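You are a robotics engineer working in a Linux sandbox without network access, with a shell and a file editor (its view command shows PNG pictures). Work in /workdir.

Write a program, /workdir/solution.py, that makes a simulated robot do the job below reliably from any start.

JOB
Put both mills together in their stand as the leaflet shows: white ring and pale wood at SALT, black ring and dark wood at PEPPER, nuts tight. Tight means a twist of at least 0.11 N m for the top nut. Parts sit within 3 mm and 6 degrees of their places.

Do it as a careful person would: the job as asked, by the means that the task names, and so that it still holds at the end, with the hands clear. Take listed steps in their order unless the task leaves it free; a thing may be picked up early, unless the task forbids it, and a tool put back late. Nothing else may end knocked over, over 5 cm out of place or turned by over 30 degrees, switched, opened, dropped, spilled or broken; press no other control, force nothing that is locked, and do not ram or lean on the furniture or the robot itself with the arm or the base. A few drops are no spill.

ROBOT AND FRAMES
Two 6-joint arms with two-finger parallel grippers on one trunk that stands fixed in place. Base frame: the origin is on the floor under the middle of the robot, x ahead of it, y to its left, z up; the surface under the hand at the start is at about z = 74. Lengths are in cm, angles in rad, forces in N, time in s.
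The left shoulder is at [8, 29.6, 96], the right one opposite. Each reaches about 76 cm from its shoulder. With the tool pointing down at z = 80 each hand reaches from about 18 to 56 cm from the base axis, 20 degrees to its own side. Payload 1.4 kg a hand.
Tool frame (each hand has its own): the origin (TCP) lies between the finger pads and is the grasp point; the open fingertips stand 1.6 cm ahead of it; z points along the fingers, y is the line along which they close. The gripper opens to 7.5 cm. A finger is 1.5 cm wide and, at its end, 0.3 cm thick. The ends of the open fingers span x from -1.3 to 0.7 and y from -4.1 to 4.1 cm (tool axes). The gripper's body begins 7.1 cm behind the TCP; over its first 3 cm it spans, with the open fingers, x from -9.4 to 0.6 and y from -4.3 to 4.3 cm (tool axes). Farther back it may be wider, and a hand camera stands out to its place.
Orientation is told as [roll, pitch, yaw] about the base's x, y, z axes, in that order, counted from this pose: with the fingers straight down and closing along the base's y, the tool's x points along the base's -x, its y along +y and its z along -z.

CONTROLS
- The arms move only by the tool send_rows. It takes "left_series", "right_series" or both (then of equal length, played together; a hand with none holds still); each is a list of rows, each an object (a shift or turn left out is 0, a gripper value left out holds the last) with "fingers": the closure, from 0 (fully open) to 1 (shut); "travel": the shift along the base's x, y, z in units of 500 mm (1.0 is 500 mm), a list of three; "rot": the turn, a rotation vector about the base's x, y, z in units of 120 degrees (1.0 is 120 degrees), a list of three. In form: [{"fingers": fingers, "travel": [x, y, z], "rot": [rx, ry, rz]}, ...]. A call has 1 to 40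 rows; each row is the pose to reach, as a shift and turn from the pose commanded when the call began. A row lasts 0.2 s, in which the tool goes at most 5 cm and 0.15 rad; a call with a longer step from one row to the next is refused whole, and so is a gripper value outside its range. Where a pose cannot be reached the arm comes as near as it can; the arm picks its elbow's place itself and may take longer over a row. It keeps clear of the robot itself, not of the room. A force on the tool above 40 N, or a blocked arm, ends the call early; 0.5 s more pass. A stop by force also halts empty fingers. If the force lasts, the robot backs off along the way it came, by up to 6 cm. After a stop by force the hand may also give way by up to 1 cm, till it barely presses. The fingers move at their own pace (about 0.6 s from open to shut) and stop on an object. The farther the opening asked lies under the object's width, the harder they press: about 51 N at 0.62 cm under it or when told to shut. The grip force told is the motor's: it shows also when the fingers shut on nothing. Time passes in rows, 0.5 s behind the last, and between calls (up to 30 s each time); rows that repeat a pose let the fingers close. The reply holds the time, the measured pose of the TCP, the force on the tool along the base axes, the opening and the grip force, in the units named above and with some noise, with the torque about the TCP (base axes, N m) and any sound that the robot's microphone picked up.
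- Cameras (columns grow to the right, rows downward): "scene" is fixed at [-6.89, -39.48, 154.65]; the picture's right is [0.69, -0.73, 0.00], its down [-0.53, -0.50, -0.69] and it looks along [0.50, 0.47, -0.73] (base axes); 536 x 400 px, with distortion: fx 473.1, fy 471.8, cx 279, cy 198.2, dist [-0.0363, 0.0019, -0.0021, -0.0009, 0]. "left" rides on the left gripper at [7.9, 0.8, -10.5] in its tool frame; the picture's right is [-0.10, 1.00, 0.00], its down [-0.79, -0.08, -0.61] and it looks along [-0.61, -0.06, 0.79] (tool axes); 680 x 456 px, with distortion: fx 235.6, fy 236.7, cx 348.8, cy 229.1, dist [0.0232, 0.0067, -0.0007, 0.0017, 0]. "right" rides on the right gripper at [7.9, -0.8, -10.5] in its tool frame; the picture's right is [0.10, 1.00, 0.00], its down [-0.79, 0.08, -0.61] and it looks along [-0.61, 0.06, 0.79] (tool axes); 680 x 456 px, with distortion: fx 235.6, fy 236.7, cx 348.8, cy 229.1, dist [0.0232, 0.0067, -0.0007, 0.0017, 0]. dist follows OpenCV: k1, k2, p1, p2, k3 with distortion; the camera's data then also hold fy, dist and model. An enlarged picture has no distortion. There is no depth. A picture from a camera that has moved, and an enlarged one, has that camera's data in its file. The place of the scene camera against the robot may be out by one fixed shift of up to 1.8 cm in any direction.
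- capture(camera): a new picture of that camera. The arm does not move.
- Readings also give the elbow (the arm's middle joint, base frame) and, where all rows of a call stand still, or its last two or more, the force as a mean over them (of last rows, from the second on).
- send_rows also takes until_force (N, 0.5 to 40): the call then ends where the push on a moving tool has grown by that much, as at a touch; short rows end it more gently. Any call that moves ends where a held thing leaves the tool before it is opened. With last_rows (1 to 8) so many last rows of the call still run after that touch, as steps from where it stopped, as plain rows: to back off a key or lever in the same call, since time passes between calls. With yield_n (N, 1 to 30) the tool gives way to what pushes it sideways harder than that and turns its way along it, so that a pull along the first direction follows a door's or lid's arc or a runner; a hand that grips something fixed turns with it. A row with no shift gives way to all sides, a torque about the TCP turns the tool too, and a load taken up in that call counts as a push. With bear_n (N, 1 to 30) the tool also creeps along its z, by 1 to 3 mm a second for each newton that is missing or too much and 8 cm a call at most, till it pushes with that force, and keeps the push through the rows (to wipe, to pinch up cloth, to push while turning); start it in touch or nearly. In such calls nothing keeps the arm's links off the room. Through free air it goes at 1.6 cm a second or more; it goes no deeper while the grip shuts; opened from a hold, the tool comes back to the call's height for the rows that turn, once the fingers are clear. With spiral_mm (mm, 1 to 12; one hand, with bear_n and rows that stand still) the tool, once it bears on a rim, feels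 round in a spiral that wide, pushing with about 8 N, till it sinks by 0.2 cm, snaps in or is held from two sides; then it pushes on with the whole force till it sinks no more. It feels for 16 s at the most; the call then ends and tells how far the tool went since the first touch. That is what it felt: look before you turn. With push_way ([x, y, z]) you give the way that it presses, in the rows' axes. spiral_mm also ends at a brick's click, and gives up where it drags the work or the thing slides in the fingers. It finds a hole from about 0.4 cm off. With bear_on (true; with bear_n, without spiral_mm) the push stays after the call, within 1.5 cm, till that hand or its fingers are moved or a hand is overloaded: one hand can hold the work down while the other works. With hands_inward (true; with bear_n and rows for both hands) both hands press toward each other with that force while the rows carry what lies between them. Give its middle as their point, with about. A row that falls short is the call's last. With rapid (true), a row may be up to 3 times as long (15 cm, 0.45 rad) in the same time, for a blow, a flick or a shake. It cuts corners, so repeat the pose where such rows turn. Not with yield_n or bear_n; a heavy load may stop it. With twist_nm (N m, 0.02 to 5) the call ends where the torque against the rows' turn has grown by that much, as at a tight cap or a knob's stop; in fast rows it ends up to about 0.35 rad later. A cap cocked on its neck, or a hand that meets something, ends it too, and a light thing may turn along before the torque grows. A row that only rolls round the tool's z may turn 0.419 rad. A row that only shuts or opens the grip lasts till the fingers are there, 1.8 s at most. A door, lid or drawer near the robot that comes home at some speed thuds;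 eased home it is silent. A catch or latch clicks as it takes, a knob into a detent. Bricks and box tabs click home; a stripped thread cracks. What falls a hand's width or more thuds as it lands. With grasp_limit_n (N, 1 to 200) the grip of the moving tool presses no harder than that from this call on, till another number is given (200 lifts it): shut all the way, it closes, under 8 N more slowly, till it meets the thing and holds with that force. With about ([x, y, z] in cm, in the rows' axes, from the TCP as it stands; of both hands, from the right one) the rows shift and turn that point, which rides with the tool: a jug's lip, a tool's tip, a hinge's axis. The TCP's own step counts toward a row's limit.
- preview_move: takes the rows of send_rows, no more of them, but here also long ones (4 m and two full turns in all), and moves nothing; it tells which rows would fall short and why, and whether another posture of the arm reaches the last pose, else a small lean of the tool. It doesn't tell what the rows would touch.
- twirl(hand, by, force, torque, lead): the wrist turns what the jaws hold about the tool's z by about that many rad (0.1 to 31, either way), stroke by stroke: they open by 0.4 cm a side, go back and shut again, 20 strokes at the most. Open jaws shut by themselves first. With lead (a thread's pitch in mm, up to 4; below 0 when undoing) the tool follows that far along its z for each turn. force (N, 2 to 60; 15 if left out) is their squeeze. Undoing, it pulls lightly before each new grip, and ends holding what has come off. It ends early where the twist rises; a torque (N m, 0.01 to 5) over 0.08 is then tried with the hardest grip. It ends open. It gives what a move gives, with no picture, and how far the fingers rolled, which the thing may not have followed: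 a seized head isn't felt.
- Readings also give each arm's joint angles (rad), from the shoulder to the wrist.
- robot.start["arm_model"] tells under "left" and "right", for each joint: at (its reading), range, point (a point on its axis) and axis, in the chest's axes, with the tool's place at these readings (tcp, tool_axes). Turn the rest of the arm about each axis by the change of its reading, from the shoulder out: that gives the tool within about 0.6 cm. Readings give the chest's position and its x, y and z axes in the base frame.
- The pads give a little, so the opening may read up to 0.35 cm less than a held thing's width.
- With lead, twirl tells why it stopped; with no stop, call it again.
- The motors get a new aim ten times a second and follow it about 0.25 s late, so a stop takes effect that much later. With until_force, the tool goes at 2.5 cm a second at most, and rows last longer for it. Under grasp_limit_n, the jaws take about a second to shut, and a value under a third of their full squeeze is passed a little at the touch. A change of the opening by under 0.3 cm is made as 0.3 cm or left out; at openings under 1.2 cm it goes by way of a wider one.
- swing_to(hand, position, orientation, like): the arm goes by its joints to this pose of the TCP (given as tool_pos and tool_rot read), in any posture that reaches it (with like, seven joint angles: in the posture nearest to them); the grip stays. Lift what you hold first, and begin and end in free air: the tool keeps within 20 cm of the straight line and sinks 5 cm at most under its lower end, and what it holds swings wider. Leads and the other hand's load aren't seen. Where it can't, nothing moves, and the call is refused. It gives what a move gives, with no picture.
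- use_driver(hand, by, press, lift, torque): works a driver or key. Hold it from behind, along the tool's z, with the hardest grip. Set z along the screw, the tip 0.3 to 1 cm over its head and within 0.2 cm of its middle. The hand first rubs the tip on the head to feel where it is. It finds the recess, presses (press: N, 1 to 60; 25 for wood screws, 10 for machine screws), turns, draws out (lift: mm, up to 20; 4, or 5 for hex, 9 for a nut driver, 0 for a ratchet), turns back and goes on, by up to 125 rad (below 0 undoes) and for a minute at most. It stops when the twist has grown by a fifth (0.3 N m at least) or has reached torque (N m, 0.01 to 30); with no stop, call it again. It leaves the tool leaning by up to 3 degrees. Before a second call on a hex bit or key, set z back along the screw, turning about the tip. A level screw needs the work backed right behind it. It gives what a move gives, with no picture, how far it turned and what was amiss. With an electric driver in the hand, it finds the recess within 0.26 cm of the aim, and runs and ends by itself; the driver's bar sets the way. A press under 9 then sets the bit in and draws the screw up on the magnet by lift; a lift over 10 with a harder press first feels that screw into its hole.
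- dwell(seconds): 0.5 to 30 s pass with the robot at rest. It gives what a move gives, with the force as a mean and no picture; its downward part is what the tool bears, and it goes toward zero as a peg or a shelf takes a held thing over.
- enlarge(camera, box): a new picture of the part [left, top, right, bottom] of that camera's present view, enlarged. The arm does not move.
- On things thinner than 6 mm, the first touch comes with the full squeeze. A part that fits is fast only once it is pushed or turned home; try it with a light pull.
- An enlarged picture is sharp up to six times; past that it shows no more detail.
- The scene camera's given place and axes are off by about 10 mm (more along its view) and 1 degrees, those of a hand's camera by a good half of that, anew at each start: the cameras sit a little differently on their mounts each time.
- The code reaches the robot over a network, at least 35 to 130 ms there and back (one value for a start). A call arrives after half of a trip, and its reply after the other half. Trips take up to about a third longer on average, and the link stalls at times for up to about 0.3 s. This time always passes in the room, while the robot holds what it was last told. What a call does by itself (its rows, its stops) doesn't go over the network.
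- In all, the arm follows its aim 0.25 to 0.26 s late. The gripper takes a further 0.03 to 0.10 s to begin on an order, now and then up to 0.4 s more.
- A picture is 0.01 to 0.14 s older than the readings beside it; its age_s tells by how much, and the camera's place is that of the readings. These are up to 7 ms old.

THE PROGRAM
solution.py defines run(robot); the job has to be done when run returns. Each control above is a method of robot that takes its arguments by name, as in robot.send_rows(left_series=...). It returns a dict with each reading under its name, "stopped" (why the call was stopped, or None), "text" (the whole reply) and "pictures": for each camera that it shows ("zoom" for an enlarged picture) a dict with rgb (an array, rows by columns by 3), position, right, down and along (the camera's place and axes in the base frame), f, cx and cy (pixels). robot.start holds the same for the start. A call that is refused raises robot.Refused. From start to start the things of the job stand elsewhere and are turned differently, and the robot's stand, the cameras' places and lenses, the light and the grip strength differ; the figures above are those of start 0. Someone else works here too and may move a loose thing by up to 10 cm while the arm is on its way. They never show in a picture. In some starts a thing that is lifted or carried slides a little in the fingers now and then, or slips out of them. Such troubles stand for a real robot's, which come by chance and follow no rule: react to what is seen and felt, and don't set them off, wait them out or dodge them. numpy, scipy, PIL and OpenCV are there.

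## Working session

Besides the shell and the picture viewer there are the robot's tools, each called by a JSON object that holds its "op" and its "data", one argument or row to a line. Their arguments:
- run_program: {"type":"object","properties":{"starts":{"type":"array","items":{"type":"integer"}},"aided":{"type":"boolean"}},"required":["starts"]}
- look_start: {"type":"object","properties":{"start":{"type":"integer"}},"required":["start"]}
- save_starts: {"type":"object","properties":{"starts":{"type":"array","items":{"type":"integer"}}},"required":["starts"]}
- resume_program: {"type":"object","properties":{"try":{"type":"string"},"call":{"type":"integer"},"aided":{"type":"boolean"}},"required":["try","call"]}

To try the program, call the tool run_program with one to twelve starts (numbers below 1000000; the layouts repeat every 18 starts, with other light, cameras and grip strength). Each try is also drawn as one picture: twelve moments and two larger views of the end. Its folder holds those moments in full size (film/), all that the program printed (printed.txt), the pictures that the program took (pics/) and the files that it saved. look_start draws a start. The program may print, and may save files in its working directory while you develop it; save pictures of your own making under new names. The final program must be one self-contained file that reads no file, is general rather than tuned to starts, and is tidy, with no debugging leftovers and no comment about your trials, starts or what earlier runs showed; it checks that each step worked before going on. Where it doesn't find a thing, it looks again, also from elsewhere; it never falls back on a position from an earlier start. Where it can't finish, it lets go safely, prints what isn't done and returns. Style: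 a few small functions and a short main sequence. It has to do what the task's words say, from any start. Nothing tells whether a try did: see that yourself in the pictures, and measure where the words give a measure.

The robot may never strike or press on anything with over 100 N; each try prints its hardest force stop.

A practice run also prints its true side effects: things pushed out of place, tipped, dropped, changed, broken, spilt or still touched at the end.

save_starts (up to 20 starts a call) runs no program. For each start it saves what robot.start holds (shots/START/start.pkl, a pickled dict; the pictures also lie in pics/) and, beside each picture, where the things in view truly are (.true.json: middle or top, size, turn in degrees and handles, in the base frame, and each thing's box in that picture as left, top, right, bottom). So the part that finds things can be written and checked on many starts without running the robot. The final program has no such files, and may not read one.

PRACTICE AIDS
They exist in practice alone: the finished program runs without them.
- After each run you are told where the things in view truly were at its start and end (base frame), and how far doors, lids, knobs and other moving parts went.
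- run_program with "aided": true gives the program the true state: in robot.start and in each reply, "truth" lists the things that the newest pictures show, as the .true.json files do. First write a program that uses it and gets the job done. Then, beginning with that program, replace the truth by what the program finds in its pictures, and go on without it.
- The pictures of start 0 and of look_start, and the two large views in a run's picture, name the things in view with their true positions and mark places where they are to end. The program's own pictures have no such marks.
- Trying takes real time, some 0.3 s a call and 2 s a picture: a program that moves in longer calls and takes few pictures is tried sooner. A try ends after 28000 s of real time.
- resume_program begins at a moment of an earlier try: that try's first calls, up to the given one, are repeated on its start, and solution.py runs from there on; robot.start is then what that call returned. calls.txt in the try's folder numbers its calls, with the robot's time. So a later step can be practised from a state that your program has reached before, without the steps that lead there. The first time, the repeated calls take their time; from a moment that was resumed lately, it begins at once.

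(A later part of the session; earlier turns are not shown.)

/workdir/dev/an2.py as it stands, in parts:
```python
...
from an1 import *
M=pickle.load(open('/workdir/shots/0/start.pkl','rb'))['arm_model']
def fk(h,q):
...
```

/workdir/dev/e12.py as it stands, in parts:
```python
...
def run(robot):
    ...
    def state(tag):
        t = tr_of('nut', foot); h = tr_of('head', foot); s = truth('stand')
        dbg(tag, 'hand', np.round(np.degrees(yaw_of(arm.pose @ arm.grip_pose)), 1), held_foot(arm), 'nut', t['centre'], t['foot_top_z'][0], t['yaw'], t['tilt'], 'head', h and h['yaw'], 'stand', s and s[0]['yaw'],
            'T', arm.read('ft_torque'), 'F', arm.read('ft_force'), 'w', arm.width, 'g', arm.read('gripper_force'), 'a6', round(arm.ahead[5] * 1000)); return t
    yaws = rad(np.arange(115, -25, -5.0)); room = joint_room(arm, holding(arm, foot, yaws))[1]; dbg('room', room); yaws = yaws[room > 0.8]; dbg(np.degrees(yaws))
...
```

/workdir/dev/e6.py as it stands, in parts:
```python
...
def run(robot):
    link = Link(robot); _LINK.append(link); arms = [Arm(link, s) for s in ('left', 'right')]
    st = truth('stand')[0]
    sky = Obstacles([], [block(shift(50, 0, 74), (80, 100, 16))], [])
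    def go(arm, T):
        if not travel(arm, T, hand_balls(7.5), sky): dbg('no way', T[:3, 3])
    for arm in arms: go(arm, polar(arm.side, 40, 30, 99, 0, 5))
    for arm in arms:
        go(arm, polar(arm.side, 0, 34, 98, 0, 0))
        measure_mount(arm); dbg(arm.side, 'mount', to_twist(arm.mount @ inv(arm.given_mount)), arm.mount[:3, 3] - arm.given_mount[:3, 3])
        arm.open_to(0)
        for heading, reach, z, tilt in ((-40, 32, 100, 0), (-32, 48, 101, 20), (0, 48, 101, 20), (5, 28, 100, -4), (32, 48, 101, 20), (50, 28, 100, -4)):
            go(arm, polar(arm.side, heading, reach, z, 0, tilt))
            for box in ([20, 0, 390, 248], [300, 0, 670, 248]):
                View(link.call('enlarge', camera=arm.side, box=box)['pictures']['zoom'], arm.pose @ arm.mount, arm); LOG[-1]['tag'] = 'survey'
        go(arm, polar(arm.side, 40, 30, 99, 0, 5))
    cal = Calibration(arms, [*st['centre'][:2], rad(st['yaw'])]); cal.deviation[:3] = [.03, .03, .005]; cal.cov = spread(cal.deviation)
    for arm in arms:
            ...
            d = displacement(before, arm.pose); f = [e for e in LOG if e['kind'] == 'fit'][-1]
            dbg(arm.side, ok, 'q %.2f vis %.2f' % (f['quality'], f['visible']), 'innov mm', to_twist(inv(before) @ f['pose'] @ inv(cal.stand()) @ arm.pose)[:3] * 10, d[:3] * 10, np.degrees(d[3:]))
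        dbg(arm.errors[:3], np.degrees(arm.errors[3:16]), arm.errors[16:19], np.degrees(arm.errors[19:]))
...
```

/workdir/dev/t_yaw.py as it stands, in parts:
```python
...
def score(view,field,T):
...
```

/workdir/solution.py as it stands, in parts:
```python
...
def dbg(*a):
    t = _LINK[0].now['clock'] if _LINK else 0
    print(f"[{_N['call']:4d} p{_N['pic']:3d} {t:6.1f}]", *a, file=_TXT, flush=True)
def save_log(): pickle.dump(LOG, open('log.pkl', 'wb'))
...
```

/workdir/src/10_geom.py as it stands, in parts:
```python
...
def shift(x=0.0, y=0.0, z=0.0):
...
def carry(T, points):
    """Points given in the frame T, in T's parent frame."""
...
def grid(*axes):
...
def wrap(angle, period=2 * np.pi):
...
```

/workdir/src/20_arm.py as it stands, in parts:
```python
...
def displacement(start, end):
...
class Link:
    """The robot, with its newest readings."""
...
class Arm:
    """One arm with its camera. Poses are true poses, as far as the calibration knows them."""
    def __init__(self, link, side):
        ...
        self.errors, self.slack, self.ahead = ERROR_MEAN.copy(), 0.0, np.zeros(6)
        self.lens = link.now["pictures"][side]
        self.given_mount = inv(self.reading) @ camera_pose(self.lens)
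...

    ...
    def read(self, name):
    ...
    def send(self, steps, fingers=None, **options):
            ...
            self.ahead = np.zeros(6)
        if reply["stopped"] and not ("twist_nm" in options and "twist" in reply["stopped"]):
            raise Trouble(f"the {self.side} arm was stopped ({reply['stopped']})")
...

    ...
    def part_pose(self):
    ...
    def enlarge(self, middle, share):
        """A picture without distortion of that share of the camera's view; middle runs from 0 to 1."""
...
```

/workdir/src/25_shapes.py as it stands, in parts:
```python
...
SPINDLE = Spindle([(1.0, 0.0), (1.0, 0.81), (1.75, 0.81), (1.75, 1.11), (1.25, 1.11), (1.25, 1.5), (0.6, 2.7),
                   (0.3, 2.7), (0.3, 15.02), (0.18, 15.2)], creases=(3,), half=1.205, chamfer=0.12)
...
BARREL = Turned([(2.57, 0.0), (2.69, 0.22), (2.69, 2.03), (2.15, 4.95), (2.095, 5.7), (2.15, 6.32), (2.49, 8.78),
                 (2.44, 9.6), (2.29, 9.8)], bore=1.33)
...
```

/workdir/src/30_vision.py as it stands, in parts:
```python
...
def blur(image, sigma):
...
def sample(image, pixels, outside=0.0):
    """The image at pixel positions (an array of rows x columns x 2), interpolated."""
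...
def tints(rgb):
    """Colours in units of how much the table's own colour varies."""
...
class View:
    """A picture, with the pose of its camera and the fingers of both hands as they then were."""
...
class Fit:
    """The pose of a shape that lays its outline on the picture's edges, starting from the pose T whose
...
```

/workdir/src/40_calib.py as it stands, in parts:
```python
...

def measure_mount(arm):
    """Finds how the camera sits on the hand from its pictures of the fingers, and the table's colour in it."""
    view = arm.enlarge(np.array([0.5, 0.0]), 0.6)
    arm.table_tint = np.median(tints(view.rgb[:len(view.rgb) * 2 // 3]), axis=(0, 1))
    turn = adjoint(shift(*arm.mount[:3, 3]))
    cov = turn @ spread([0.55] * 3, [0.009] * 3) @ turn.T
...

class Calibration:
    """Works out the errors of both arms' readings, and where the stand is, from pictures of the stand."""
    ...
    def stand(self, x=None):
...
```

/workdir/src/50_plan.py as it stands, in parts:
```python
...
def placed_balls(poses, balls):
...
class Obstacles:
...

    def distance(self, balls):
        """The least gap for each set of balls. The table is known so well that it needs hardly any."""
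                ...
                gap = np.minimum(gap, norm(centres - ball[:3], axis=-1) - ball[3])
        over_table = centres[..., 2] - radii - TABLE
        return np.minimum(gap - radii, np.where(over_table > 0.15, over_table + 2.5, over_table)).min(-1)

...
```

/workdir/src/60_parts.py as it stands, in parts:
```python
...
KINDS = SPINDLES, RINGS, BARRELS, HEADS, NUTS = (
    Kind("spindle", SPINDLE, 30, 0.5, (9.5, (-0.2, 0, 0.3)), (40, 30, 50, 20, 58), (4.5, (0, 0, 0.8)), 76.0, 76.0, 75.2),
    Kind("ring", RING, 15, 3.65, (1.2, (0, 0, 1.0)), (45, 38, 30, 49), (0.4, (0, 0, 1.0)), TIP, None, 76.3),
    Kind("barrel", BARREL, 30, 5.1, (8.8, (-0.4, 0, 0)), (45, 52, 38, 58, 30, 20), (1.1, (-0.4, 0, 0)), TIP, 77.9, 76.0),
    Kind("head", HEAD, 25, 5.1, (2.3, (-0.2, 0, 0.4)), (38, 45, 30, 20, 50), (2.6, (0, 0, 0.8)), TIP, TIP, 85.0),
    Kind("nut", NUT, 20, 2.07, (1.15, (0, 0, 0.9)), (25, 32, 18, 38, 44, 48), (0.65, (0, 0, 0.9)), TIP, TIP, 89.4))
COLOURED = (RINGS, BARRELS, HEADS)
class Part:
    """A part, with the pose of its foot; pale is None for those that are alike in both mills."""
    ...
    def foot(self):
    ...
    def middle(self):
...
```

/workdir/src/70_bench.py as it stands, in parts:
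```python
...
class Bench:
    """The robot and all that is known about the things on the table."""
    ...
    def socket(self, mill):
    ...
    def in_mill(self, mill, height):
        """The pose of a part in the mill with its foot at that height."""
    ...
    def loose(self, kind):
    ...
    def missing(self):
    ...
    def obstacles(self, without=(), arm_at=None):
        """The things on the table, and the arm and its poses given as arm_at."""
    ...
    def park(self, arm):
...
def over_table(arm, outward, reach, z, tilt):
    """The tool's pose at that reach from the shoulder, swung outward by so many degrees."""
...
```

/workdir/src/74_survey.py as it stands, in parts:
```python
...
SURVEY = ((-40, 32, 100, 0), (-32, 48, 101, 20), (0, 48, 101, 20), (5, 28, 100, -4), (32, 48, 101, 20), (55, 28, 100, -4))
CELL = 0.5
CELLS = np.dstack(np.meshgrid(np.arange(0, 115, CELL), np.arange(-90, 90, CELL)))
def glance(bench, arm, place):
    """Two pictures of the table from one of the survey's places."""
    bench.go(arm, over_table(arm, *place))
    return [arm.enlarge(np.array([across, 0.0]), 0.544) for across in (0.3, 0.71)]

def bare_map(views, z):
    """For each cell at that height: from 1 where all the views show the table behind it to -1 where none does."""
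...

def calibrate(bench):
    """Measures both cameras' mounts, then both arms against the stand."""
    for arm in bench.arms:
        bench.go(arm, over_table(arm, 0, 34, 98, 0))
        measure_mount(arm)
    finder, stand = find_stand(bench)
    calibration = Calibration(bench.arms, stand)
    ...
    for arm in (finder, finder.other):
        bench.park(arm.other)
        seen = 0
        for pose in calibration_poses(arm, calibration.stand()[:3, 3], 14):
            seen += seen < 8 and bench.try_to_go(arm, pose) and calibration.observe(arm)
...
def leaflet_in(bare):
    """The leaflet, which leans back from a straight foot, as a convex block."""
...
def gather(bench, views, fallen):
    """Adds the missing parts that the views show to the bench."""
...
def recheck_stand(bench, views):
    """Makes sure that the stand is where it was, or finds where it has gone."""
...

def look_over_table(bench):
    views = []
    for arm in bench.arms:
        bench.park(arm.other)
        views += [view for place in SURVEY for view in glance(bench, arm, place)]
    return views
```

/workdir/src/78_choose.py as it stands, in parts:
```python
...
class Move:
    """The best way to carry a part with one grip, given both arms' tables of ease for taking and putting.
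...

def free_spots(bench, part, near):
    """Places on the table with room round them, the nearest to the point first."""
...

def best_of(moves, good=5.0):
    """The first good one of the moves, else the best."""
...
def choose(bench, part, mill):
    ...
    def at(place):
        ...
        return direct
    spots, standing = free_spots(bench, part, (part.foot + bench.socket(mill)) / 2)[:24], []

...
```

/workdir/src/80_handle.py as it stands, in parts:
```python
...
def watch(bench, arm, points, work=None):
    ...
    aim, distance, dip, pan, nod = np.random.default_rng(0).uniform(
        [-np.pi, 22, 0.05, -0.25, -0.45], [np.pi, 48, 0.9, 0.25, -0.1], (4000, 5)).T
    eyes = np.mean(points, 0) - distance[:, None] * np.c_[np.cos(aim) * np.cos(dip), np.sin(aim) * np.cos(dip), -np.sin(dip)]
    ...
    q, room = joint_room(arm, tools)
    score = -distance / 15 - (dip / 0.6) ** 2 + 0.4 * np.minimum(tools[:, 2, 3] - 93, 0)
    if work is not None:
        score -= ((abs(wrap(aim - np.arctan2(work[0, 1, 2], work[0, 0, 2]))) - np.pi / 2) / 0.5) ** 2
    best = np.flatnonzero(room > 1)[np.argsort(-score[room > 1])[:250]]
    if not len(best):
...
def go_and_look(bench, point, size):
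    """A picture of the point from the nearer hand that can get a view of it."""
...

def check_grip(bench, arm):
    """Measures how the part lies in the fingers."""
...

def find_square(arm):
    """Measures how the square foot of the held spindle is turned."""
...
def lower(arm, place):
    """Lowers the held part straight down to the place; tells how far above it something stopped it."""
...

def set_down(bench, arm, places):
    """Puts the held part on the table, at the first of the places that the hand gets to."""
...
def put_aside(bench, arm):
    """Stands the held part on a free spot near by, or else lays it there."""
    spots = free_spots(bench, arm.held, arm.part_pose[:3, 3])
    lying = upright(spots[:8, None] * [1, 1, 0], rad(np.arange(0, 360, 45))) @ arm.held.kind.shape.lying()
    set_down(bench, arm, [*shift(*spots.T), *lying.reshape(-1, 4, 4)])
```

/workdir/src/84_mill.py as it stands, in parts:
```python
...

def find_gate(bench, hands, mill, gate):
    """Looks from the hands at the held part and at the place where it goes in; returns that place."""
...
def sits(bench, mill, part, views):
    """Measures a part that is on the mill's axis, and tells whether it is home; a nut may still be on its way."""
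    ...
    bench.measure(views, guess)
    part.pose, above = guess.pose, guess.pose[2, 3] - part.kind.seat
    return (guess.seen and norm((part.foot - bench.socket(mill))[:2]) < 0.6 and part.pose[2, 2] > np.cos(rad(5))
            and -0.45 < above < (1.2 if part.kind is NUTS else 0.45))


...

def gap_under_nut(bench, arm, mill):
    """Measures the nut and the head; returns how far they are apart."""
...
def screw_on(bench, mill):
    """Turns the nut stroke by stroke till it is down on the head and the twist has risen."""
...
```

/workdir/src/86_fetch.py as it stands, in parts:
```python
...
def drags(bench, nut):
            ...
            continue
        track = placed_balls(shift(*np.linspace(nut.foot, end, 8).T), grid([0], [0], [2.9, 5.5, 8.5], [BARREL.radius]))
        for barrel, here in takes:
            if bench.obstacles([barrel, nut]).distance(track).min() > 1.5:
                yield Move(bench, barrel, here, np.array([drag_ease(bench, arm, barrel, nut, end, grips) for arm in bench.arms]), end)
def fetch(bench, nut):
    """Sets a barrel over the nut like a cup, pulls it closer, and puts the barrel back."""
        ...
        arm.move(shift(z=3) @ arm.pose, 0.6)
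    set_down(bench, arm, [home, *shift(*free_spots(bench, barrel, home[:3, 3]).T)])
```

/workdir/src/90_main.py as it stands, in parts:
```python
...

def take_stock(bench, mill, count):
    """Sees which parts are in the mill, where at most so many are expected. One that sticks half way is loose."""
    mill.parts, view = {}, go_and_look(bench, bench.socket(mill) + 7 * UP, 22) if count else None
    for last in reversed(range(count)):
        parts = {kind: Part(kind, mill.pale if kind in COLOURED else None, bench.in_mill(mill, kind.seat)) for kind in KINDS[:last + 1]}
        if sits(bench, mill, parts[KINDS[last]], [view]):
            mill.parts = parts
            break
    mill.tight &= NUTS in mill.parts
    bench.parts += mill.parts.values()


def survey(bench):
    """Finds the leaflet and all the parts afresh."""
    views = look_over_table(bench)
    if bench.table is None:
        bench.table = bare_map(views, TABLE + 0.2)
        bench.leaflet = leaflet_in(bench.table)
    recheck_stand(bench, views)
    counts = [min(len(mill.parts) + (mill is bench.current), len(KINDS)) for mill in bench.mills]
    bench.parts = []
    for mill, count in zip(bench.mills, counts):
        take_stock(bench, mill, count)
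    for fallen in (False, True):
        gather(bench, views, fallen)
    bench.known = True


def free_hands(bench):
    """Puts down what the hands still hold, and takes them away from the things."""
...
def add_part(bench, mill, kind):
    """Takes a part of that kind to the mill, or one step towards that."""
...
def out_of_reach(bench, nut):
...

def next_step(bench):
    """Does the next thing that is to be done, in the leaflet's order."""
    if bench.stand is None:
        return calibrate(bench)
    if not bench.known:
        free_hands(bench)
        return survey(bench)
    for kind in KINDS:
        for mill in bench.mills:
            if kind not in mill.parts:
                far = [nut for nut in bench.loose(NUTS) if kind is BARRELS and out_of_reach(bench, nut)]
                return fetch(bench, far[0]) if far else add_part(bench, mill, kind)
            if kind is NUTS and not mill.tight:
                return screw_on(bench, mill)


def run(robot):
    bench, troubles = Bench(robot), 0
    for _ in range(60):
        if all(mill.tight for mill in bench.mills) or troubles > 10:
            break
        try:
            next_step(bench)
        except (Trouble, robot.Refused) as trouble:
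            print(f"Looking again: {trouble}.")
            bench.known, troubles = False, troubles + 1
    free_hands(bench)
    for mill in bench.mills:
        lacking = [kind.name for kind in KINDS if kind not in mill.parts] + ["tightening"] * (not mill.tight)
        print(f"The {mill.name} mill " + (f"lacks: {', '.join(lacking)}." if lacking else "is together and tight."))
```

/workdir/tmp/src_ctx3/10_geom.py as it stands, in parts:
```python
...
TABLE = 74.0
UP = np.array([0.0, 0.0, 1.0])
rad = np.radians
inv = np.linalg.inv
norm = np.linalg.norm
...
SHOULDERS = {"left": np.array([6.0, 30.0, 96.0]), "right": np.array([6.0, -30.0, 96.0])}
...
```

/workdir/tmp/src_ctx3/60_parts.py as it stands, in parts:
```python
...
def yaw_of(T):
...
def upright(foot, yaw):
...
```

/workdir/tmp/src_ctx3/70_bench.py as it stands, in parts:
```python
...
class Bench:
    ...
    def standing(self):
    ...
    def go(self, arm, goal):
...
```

View /workdir/tmp/a.png

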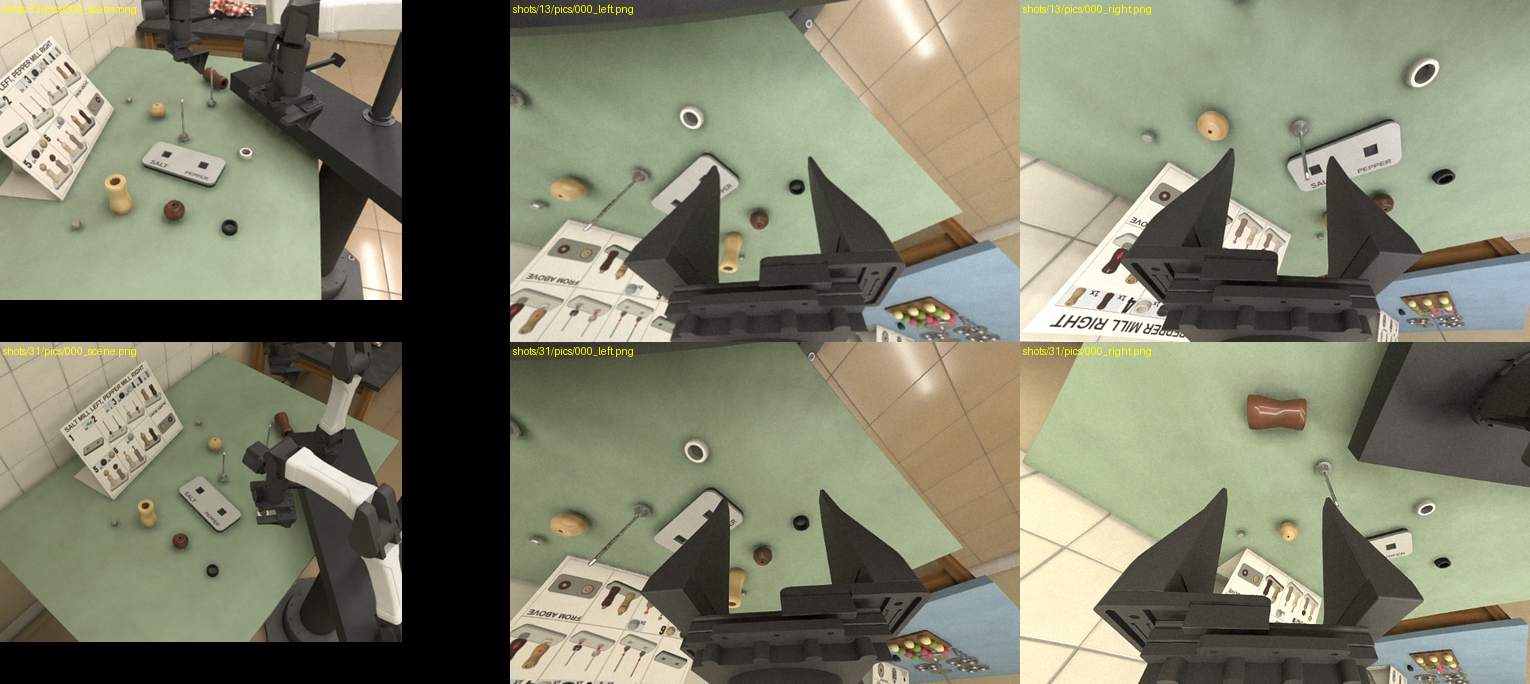

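```bash
cd /workdir; python3 - <<'E'
def sub(p,a,b):
    s=open(p).read(); assert s.count(a)==1,(p,a,s.count(a)); open(p,'w').write(s.replace(a,b))
sub('src/40_calib.py','''    view = arm.enlarge(np.array([0.5, 0.0]), 0.6)
    arm.table_tint = np.median(tints(view.rgb[:len(view.rgb) * 2 // 3]), axis=(0, 1))
''','''    arm.table_tint = np.median(tints(arm.enlarge(np.array([0.5, 0.25]), 0.4).rgb), axis=(0, 1))
''')
sub('src/74_survey.py','''    """Measures both cameras' mounts, then both arms against the stand."""
    for arm in bench.arms:
        bench.go(arm, over_table(arm, 0, 34, 98, 0))
        measure_mount(arm)
''','''    """Finds the stand and measures both arms against it."""
''')
sub('src/74_survey.py','''    bench.go(arm, over_table(arm, *place))
''','''    bench.park(arm.other)
    bench.go(arm, over_table(arm, *place))
''')
sub('src/74_survey.py','''

def look_over_table(bench):
    views = []
    for arm in bench.arms:
        bench.park(arm.other)
        views += [view for place in SURVEY for view in glance(bench, arm, place)]
    return views
''','')
sub('src/50_plan.py','''    def distance(self, balls):''','''    def distance(self, balls, table=True):''')
sub('src/50_plan.py','''        over_table = centres[..., 2] - radii - TABLE
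''','''        over_table = centres[..., 2] - radii - TABLE if table else np.inf
''')
sub('src/60_parts.py','(1.15, (0, 0, 0.9)), (25','(1.25, (0, 0, 0.9)), (25')
s=open('src/78_choose.py').read()
a=s.index('def free_spots'); b=s.index('def best_of')
s=s[:a]+'''def free_places(bench, part, near, lying=False):
    """Poses in which the part can stand or lie on the table with room round it, the nearest to the point first."""
    spots = grid(np.arange(22, 64, 5.0), np.arange(-60, 61, 6.0), [0.0])
    reach = np.min([norm(spots[:, :2] - shoulder[:2], axis=1) for shoulder in SHOULDERS.values()], 0)
    on_table = sample(blur(bench.table, 5 / CELL), (spots[None, :, :2] - CELLS[0, 0]) / CELL)[0] > 0.5
    spots = spots[on_table & (reach > 28) & (reach < 58)]
    spots = spots[np.argsort(norm(spots[:, :2] - near[:2], axis=1))]
    if lying:
        places = (upright(spots[:, None], rad(np.arange(0, 360, 45))) @ part.kind.shape.lying()).reshape(-1, 4, 4)
    else:
        places = shift(*(spots + TABLE * UP).T)
    return places[bench.obstacles([part]).distance(placed_balls(places, part.kind.balls), table=False) > 3]


'''+s[b:]
a=s.index('    spots, standing = free_spots')
s=s[:a]+'''    between, standing = (part.foot + bench.socket(mill)) / 2, []

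    def to_stand():
        for place in free_places(bench, part, between)[:30]:
            table = at(place)
            if Move(bench, part, table, into, None).score > 4:
                standing.append(table)
                yield Move(bench, part, here, table, place)

    def to_lie():
        for place in free_places(bench, part, between, lying=True)[:120:3]:
            table = at(place)
            if Move(bench, part, table, np.max(standing, 0), None):
                yield Move(bench, part, here, table, place)

    return best_of(to_stand()) or (best_of(to_lie(), 4.0) if standing and not part.stands else None)
'''
open('src/78_choose.py','w').write(s)
sub('src/80_handle.py','''    spots = free_spots(bench, arm.held, arm.part_pose[:3, 3])
    lying = upright(spots[:8, None] * [1, 1, 0], rad(np.arange(0, 360, 45))) @ arm.held.kind.shape.lying()
    set_down(bench, arm, [*shift(*spots.T), *lying.reshape(-1, 4, 4)])
''','''    set_down(bench, arm, [place for lying in (False, True) for place in free_places(bench, arm.held, arm.part_pose[:3, 3], lying)])
''')
sub('src/80_handle.py','''    score = -distance / 15 - (dip / 0.6) ** 2 + 0.4 * np.minimum(tools[:, 2, 3] - 93, 0)
''','''    score, usable = -distance / 15 - (dip / 0.6) ** 2, (room > 1) & (tools[:, 2, 3] > 92)
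''')
sub('src/80_handle.py','np.flatnonzero(room > 1)[np.argsort(-score[room > 1])[:250]]','np.flatnonzero(usable)[np.argsort(-score[usable])[:250]]')
sub('src/80_handle.py','(4000, 5)','(8000, 5)')
sub('src/86_fetch.py','[home, *shift(*free_spots(bench, barrel, home[:3, 3]).T)]','[home, *free_places(bench, barrel, home[:3, 3])]')
sub('src/86_fetch.py','''        track = placed_balls(shift(*np.linspace(nut.foot, end, 8).T), grid([0], [0], [2.9, 5.5, 8.5], [BARREL.radius]))
''','''        track = placed_balls(shift(*np.linspace(nut.foot, end, 8).T), BARRELS.balls)
''')
sub('src/86_fetch.py','distance(track).min() > 1.5','distance(track, table=False).min() > 1.2')
sub('src/84_mill.py','''    part.pose, above = guess.pose, guess.pose[2, 3] - part.kind.seat
    return (guess.seen and norm((part.foot - bench.socket(mill))[:2]) < 0.6 and part.pose[2, 2] > np.cos(rad(5))
            and -0.45 < above < (1.2 if part.kind is NUTS else 0.45))
''','''    off = guess.pose[:3, 3] - bench.in_mill(mill, part.kind.seat)[:3, 3]
    home = (guess.seen and norm(off[:2]) < 0.6 and guess.pose[2, 2] > np.cos(rad(5))
            and -0.45 < off[2] < (1.2 if part.kind is NUTS else 0.45))
    if part.kind is NUTS or not home:
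        part.pose = guess.pose
    return home
''')
s=open('src/90_main.py').read()
a=s.index('def take_stock'); b=s.index('def free_hands')
s=s[:a]+'''def take_stock(bench, mill, count):
    """Sees which parts are in the mill, where at most so many are expected."""
    view = go_and_look(bench, bench.socket(mill) + 7 * UP, 22)
    others = [part for part in bench.parts if norm((part.foot - bench.socket(mill))[:2]) > 2]
    for count in range(count, -1, -1):
        mill.parts = {kind: Part(kind, mill.pale if kind in COLOURED else None, bench.in_mill(mill, kind.seat)) for kind in KINDS[:count]}
        bench.parts = others + list(mill.parts.values())
        if count and sits(bench, mill, bench.parts[-1], [view]):
            break
    mill.tight &= NUTS in mill.parts


def survey(bench):
    """Finds the leaflet and all the parts afresh."""
    views = [view for arm in bench.arms for place in SURVEY for view in glance(bench, arm, place)]
    if bench.table is None:
        bench.table = bare_map(views, TABLE + 0.2)
        bench.leaflet = leaflet_in(bench.table)
    recheck_stand(bench, views)
    for mill in bench.mills:
        if mill.parts or mill is bench.current:
            take_stock(bench, mill, min(len(mill.parts) + (mill is bench.current), len(KINDS)))
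    bench.parts, bench.current = [part for mill in bench.mills for part in mill.parts.values()], None
    for fallen in (False, True):
        gather(bench, views, fallen)
    bench.known = True


'''+s[b:]
a=s.index('def next_step')
s=s[:a]+'''def next_step(bench):
    """Does the next thing that is to be done, in the leaflet's order. Tells True once all is seen to be done."""
    if bench.stand is None:
        return calibrate(bench)
    if not bench.known:
        free_hands(bench)
        return survey(bench)
    for kind in KINDS:
        for mill in bench.mills:
            if kind not in mill.parts:
                far = [nut for nut in bench.loose(NUTS) if kind is BARRELS and out_of_reach(bench, nut)]
                return fetch(bench, far[0]) if far else add_part(bench, mill, kind)
            if kind is NUTS and not mill.tight:
                return screw_on(bench, mill)
    for mill in bench.mills:
        take_stock(bench, mill, len(KINDS))
    return all(mill.tight for mill in bench.mills)


def run(robot):
    bench, troubles = Bench(robot), 0
    for arm in bench.arms:
        measure_mount(arm)
    for _ in range(60):
        try:
            if troubles > 10 or next_step(bench):
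                break
        except (Trouble, robot.Refused) as trouble:
            print(f"Looking again: {trouble}.")
            bench.known, troubles = False, troubles + 1
    try:
        free_hands(bench)
    except (Trouble, robot.Refused) as trouble:
        print(f"The hands are not clear: {trouble}.")
    for mill in bench.mills:
        lacking = [kind.name for kind in KINDS if kind not in mill.parts] + ["tightening"] * (not mill.tight)
        print(f"The {mill.name} mill " + (f"lacks: {', '.join(lacking)}." if lacking else "is together and tight."))
'''
open('src/90_main.py','w').write(s)
sub('src/20_arm.py','''not ("twist_nm" in options and "twist" in reply["stopped"])''','''"twist_nm" not in options''')
E
cat > dev/hooks.py <<'E'


# ======================= dev hooks
import pickle, time, traceback, io
np.set_printoptions(precision=2, suppress=True, linewidth=220)
LOG = []; _T0 = time.time(); _N = {'pic': 0, 'call': 0}; _LINK = []; _B = []
_TXT = open('log.txt', 'w')
def dbg(*a):
    t = _LINK[0].now['clock'] if _LINK else 0
    print(f"[{_N['call']:4d} p{_N['pic']:3d} {t:6.1f}]", *a, file=_TXT, flush=True)
def save_log(): pickle.dump(LOG, open('log.pkl', 'wb'))
_call = Link.call
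def call(self, control, **a):
    if not _LINK: _LINK.append(self)
    r = _call(self, control, **a); _N['call'] += 1
    if control in ('enlarge', 'capture'): _N['pic'] += 1
    LOG.append(dict(kind='call', n=_N['call'], control=control, side=[k for k in a if 'series' in k], opts={k: v for k, v in a.items() if 'series' not in k},
                    now={k: v for k, v in r.items() if k not in ('pictures', 'arm_model')}))
    if r['stopped']: dbg('STOPPED', control, r['stopped'])
    for line in r['text'].split('\n'):
        if any(w in line.lower() for w in ('sound', 'thud', 'crack', 'click', 'short', 'heard')): dbg('TEXT', line[:200])
    return r
Link.call = call
def shape_name(s):
    if isinstance(s, Fingers): return ('Fingers', 2 * s.half)
    if s is SPINDLE.foot: return 'FOOT'
    for k, v in globals().items():
        if v is s and k.isupper(): return k
_view = View.__init__
def view_init(self, picture, pose, arm):
    _view(self, picture, pose, arm); self.index = _N['pic'] - 1
    LOG.append(dict(kind='view', index=self.index, pose=pose, truth=_LINK[0].now.get('truth'), side=arm.side, reading=arm.reading, slack=arm.slack,
                    tool=arm.pose, width=arm.width, table_tint=arm.table_tint, fingers=[(shape_name(h), p) for h, p in self.fingers]))
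View.__init__ = view_init
_fit = Fit.__init__
def fit_init(self, view, shape, T, cov, hiders=()):
    _fit(self, view, shape, T, cov, hiders)
    LOG.append(dict(kind='fit', index=view.index, cam=view.pose, shape=shape_name(shape), T=T, cov=cov, hiders=[(shape_name(h), p) for h, p in hiders],
                    pose=self.pose, post=self.cov, quality=self.quality, visible=self.visible))
Fit.__init__ = fit_init
def truth(word): return [t for t in (_LINK[0].now.get('truth') or []) if word in t['name']]
_G = [np.zeros(3)]
def tr_of(word, near):
    c = truth(word)
    return min(c, key=lambda t: norm(np.array(t['centre']) + _G[0] - near)) if c else None
def tshow(part, tag, arm=None):
    P = arm.part_pose if arm else part.pose; mid = carry(P, part.kind.shape.middle[None])[0]; t = tr_of(part.kind.name, mid)
    s = f"  {tag:7s} {part.kind.name} foot {P[:3, 3]} ax {np.degrees(P[:2, 2]).round(1)}"
    if t: s += f" | err {mid - _G[0] - t['centre']} z {t['foot_top_z'][0]} tilt {t['tilt']} yaw {t['yaw']}"
    if part.kind is SPINDLES: s += f" myyaw {np.degrees(yaw_of(P)):.1f}"
    if arm: s += f" | w {arm.width} F {np.round(arm.read('ft_force')).astype(int)}"
    dbg(s)
def traced(name, after=None, before=None):
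    f = globals()[name]
    def g(*a, **k):
        n = _N['call']
        if before: before(*a, **k)
        r = f(*a, **k)
        if after: after(r, _N['call'] - n, *a, **k)
        return r
    globals()[name] = g
_settle = Arm.settle
def settle(self, goal, point, within, tries=10):
    n = _N['call']; r = _settle(self, goal, point, within, tries); off = displacement(self.pose @ shift(*point), goal @ shift(*point))
    LOG.append(dict(kind='settle', ok=r, n=_N['call'] - n, within=within, off=off))
    if not r: dbg('   settle failed; off mm', off[:3] * 10, 'deg', np.degrees(off[3:]))
    return r
Arm.settle = settle
_measure = measure; _QUIET = [0]
def measure(views, guesses, hiders):
    before, cams = [g.pose for g in guesses], [v.pose for v in views]; _measure(views, guesses, hiders)
    if not _QUIET[0]:
        dbg('    m', [v.index for v in views], *[f"{shape_name(g.shape)} q{np.round(g.qualities, 2)} d{displacement(b @ shift(*g.shape.middle), g.pose @ shift(*g.shape.middle))[:3].round(2)}" for g, b in zip(guesses, before)],
            *[f"cam{((v.pose @ inv(c) @ shift(*guesses[0].middle))[:3, 3] - guesses[0].middle).round(2)}" for v, c in list(zip(views, cams))[1:]])
def after_cal(r, n, bench):
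    st = [t for e in LOG if e['kind'] == 'view' for t in e['truth'] or [] if 'stand' in t['name']]
    dbg('CAL stand', bench.stand[:3, 3], np.degrees(yaw_of(bench.stand)).round(1), 'salt', bench.mills[0].socket, 'truth', st and (st[-1]['centre'], st[-1]['yaw']))
    if st: _G[0] = np.r_[bench.stand[:2, 3] - st[-1]['centre'][:2], 0]
traced('calibrate', after_cal)
_observe = Calibration.observe
def observe(self, arm):
    b = arm.pose; ok = _observe(self, arm); f = [e for e in LOG if e['kind'] == 'fit'][-1]; d = displacement(b, arm.pose)
    dbg('  cal', arm.side, ok, 'q %.2f vis %.2f' % (f['quality'], f['visible']), 'shift', d[:3], np.degrees(d[3:])); return ok
Calibration.observe = observe
traced('measure_mount', lambda r, n, arm: dbg('mount', arm.side, arm.mount[:3, 3] - arm.given_mount[:3, 3], np.round([e['quality'] for e in LOG if e['kind'] == 'fit'][-3:], 2), 'tint', arm.table_tint))
traced('gather', lambda *a: _QUIET.__setitem__(0, 0), lambda *a: _QUIET.__setitem__(0, 1))
traced('survey', lambda r, n, b: dbg('SURVEY', [(p.kind.name[:2] + {None: '', True: 'P', False: 'D'}[None if p.pale is None else bool(p.pale)], *p.foot[:2].round(1).tolist(), *([] if p.stands else ['tilt', int(np.degrees(np.arccos(p.pose[2, 2])))])) for p in b.parts], 'missing', [k.name for k in b.missing()], 'leaflet', b.leaflet is not NO_LEAFLET))
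traced('pick_up', lambda r, n, b, m: r or dbg('  replan'), lambda b, m: dbg('PICK', m.part.kind.name, m.arm.side, m.part.foot, 'angle', np.degrees(np.arccos(-m.hold.pose[2, 2])).round(), 'score %.1f' % m.score, 'to', None if m.place is None else m.place if m.place.ndim == 1 else m.place[:3, 3]))
traced('put_in', lambda r, n, b, arm, mill: dbg('  put_in', r), lambda b, arm, mill: dbg('PUT', arm.held.kind.name, mill.name, b.socket(mill)))
traced('locate', lambda r, n, b, part, view, play: play < 0.15 and tshow(part, 'locate'))
traced('check_grip', lambda r, n, bench, arm: tshow(arm.held, 'grip', arm))
traced('find_square', lambda r, n, arm: (dbg('   square', [(round(float(np.degrees(wrap(yaw_of(e['pose']), np.pi / 2)))), round(float(e['quality']), 2)) for e in sorted([e for e in LOG if e['kind'] == 'fit'][-9:], key=lambda e: -e['quality'])[:5]]), tshow(arm.held, 'square', arm)))
traced('find_gate', lambda r, n, b, hands, mill, gate: dbg('   gate', r, 'from socket', (r - b.socket(mill))[:2]))
traced('enter', lambda r, n, b, hands, *a: tshow(hands[0].held, 'in', hands[0]))
traced('lower', lambda r, n, arm, place: dbg('   lower', n, 'above %.2f' % r, 'off', (arm.part_pose - place)[:2, 3]))
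traced('watch', lambda r, n, b, arm, *a: dbg('   watch', r, arm.side, arm.pose[:3, 3]))
traced('sits', lambda r, n, b, mill, part, v: tshow(part, f'sits {r}'))
traced('stroke', lambda r, n, arm, start, turns: dbg('   stroke', r, len(turns), 'Tz', arm.read('ft_torque')[2], 'w', arm.width, 'F', np.round(arm.read('ft_force')).astype(int), 'left', np.degrees(wrap(yaw_of(arm.part_pose) - yaw_of(start) + turns[-1])).round(), [(t['foot_top_z'][0], t['yaw'], t['tilt']) for t in [tr_of('nut', start[:3, 3])] if t]))
traced('gap_under_nut', lambda r, n, *a: dbg('   gap %.2f' % r))
traced('screw_on', None, lambda b, mill: dbg('SCREW', mill.name))
traced('set_down', lambda r, n, *a: dbg('  set down'))
traced('fetch', None, lambda b, nut: dbg('FETCH', nut.foot))
traced('take_stock', lambda r, n, b, mill, c: dbg('STOCK', mill.name, c, '->', len(mill.parts)))
def state_of(b):
    idx = lambda p: next((i for i, q in enumerate(b.parts) if q is p), None)
    return dict(arms=[dict(errors=a.errors, slack=a.slack, ahead=a.ahead, mount=a.mount, given_mount=a.given_mount, table_tint=a.table_tint) for a in b.arms],
                parts=[(KINDS.index(p.kind), p.pale, p.pose) for p in b.parts], stand=b.stand, leaflet=b.leaflet, known=b.known,
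                table=None if b.table is None else (b.table[::4, ::4] * 100).astype(np.int8), G=_G[0],
                mills=[dict(socket=m.socket, tight=m.tight, parts=[idx(p) for p in m.parts.values()]) for m in b.mills],
                held=[a.held and (idx(a.held), a.held.kind.holds.index(a.hold), a.in_hand) for a in b.arms], current=b.current and b.mills.index(b.current))
_next = next_step; MAX_TROUBLE = [3]
def next_step(b):
    LOG.append(dict(kind='state', call=_N['call'], state=state_of(b))); save_log()
    try: return _next(b)
    except Trouble as t:
        dbg('TROUBLE', t, '@', [f.name for f in traceback.extract_tb(t.__traceback__) if f.name not in ('g', 'next_step')]); MAX_TROUBLE[0] -= 1
        if MAX_TROUBLE[0] < 0: return True
        raise
_run = run
def run(robot):
    try: _run(robot)
    except Exception: dbg(traceback.format_exc()); print(traceback.format_exc()[-400:])
    finally: save_log(); dbg('END real', round(time.time() - _T0))
E
sed -i "s/^def get_shape(n): .*/def get_shape(n): return Fingers(n[1]) if isinstance(n,tuple) else SPINDLE.foot if n=='FOOT' else globals()[n]/" dev/lib.py
./build.sh dev/hooks.py
python3 - <<'E'
exec(open('/workdir/dev/lib.py').read())
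for s in sorted(map(int,os.listdir('/workdir/shots'))):
    o=[]
    for side in SHOULDERS:
        im=cv2.imread(f'/workdir/shots/{s}/pics/000_{side}.png')[:,:,::-1].astype(np.float32)[23:205,204:476]; t=tints(blur(im,1)); m=np.median(t,axis=(0,1)); o.append((norm(t-m,axis=-1)<1.2).mean().round(2))
    print(s,*o,end='; ')
E
```

```text
2028 solution.py
0 0.96 0.67; 1 0.95 0.98; 2 0.95 0.88; 3 0.93 0.95; 4 0.89 0.98; 5 0.9 0.93; 6 0.92 0.66; 7 0.94 0.97; 8 0.92 0.75; 9 0.91 0.72; 10 0.82 0.54; 11 0.95 0.8; 12 0.88 0.96; 13 0.84 0.92; 14 0.94 0.97; 15 0.97 0.91; 16 0.98 0.88; 17 0.97 0.96; 22 0.91 0.73; 27 0.87 0.69; 29 0.95 0.79; 31 0.9 0.87; 32 0.94 0.97; 47 0.94 0.76; 49 0.89 0.88; 67 0.7 0.88; 
```

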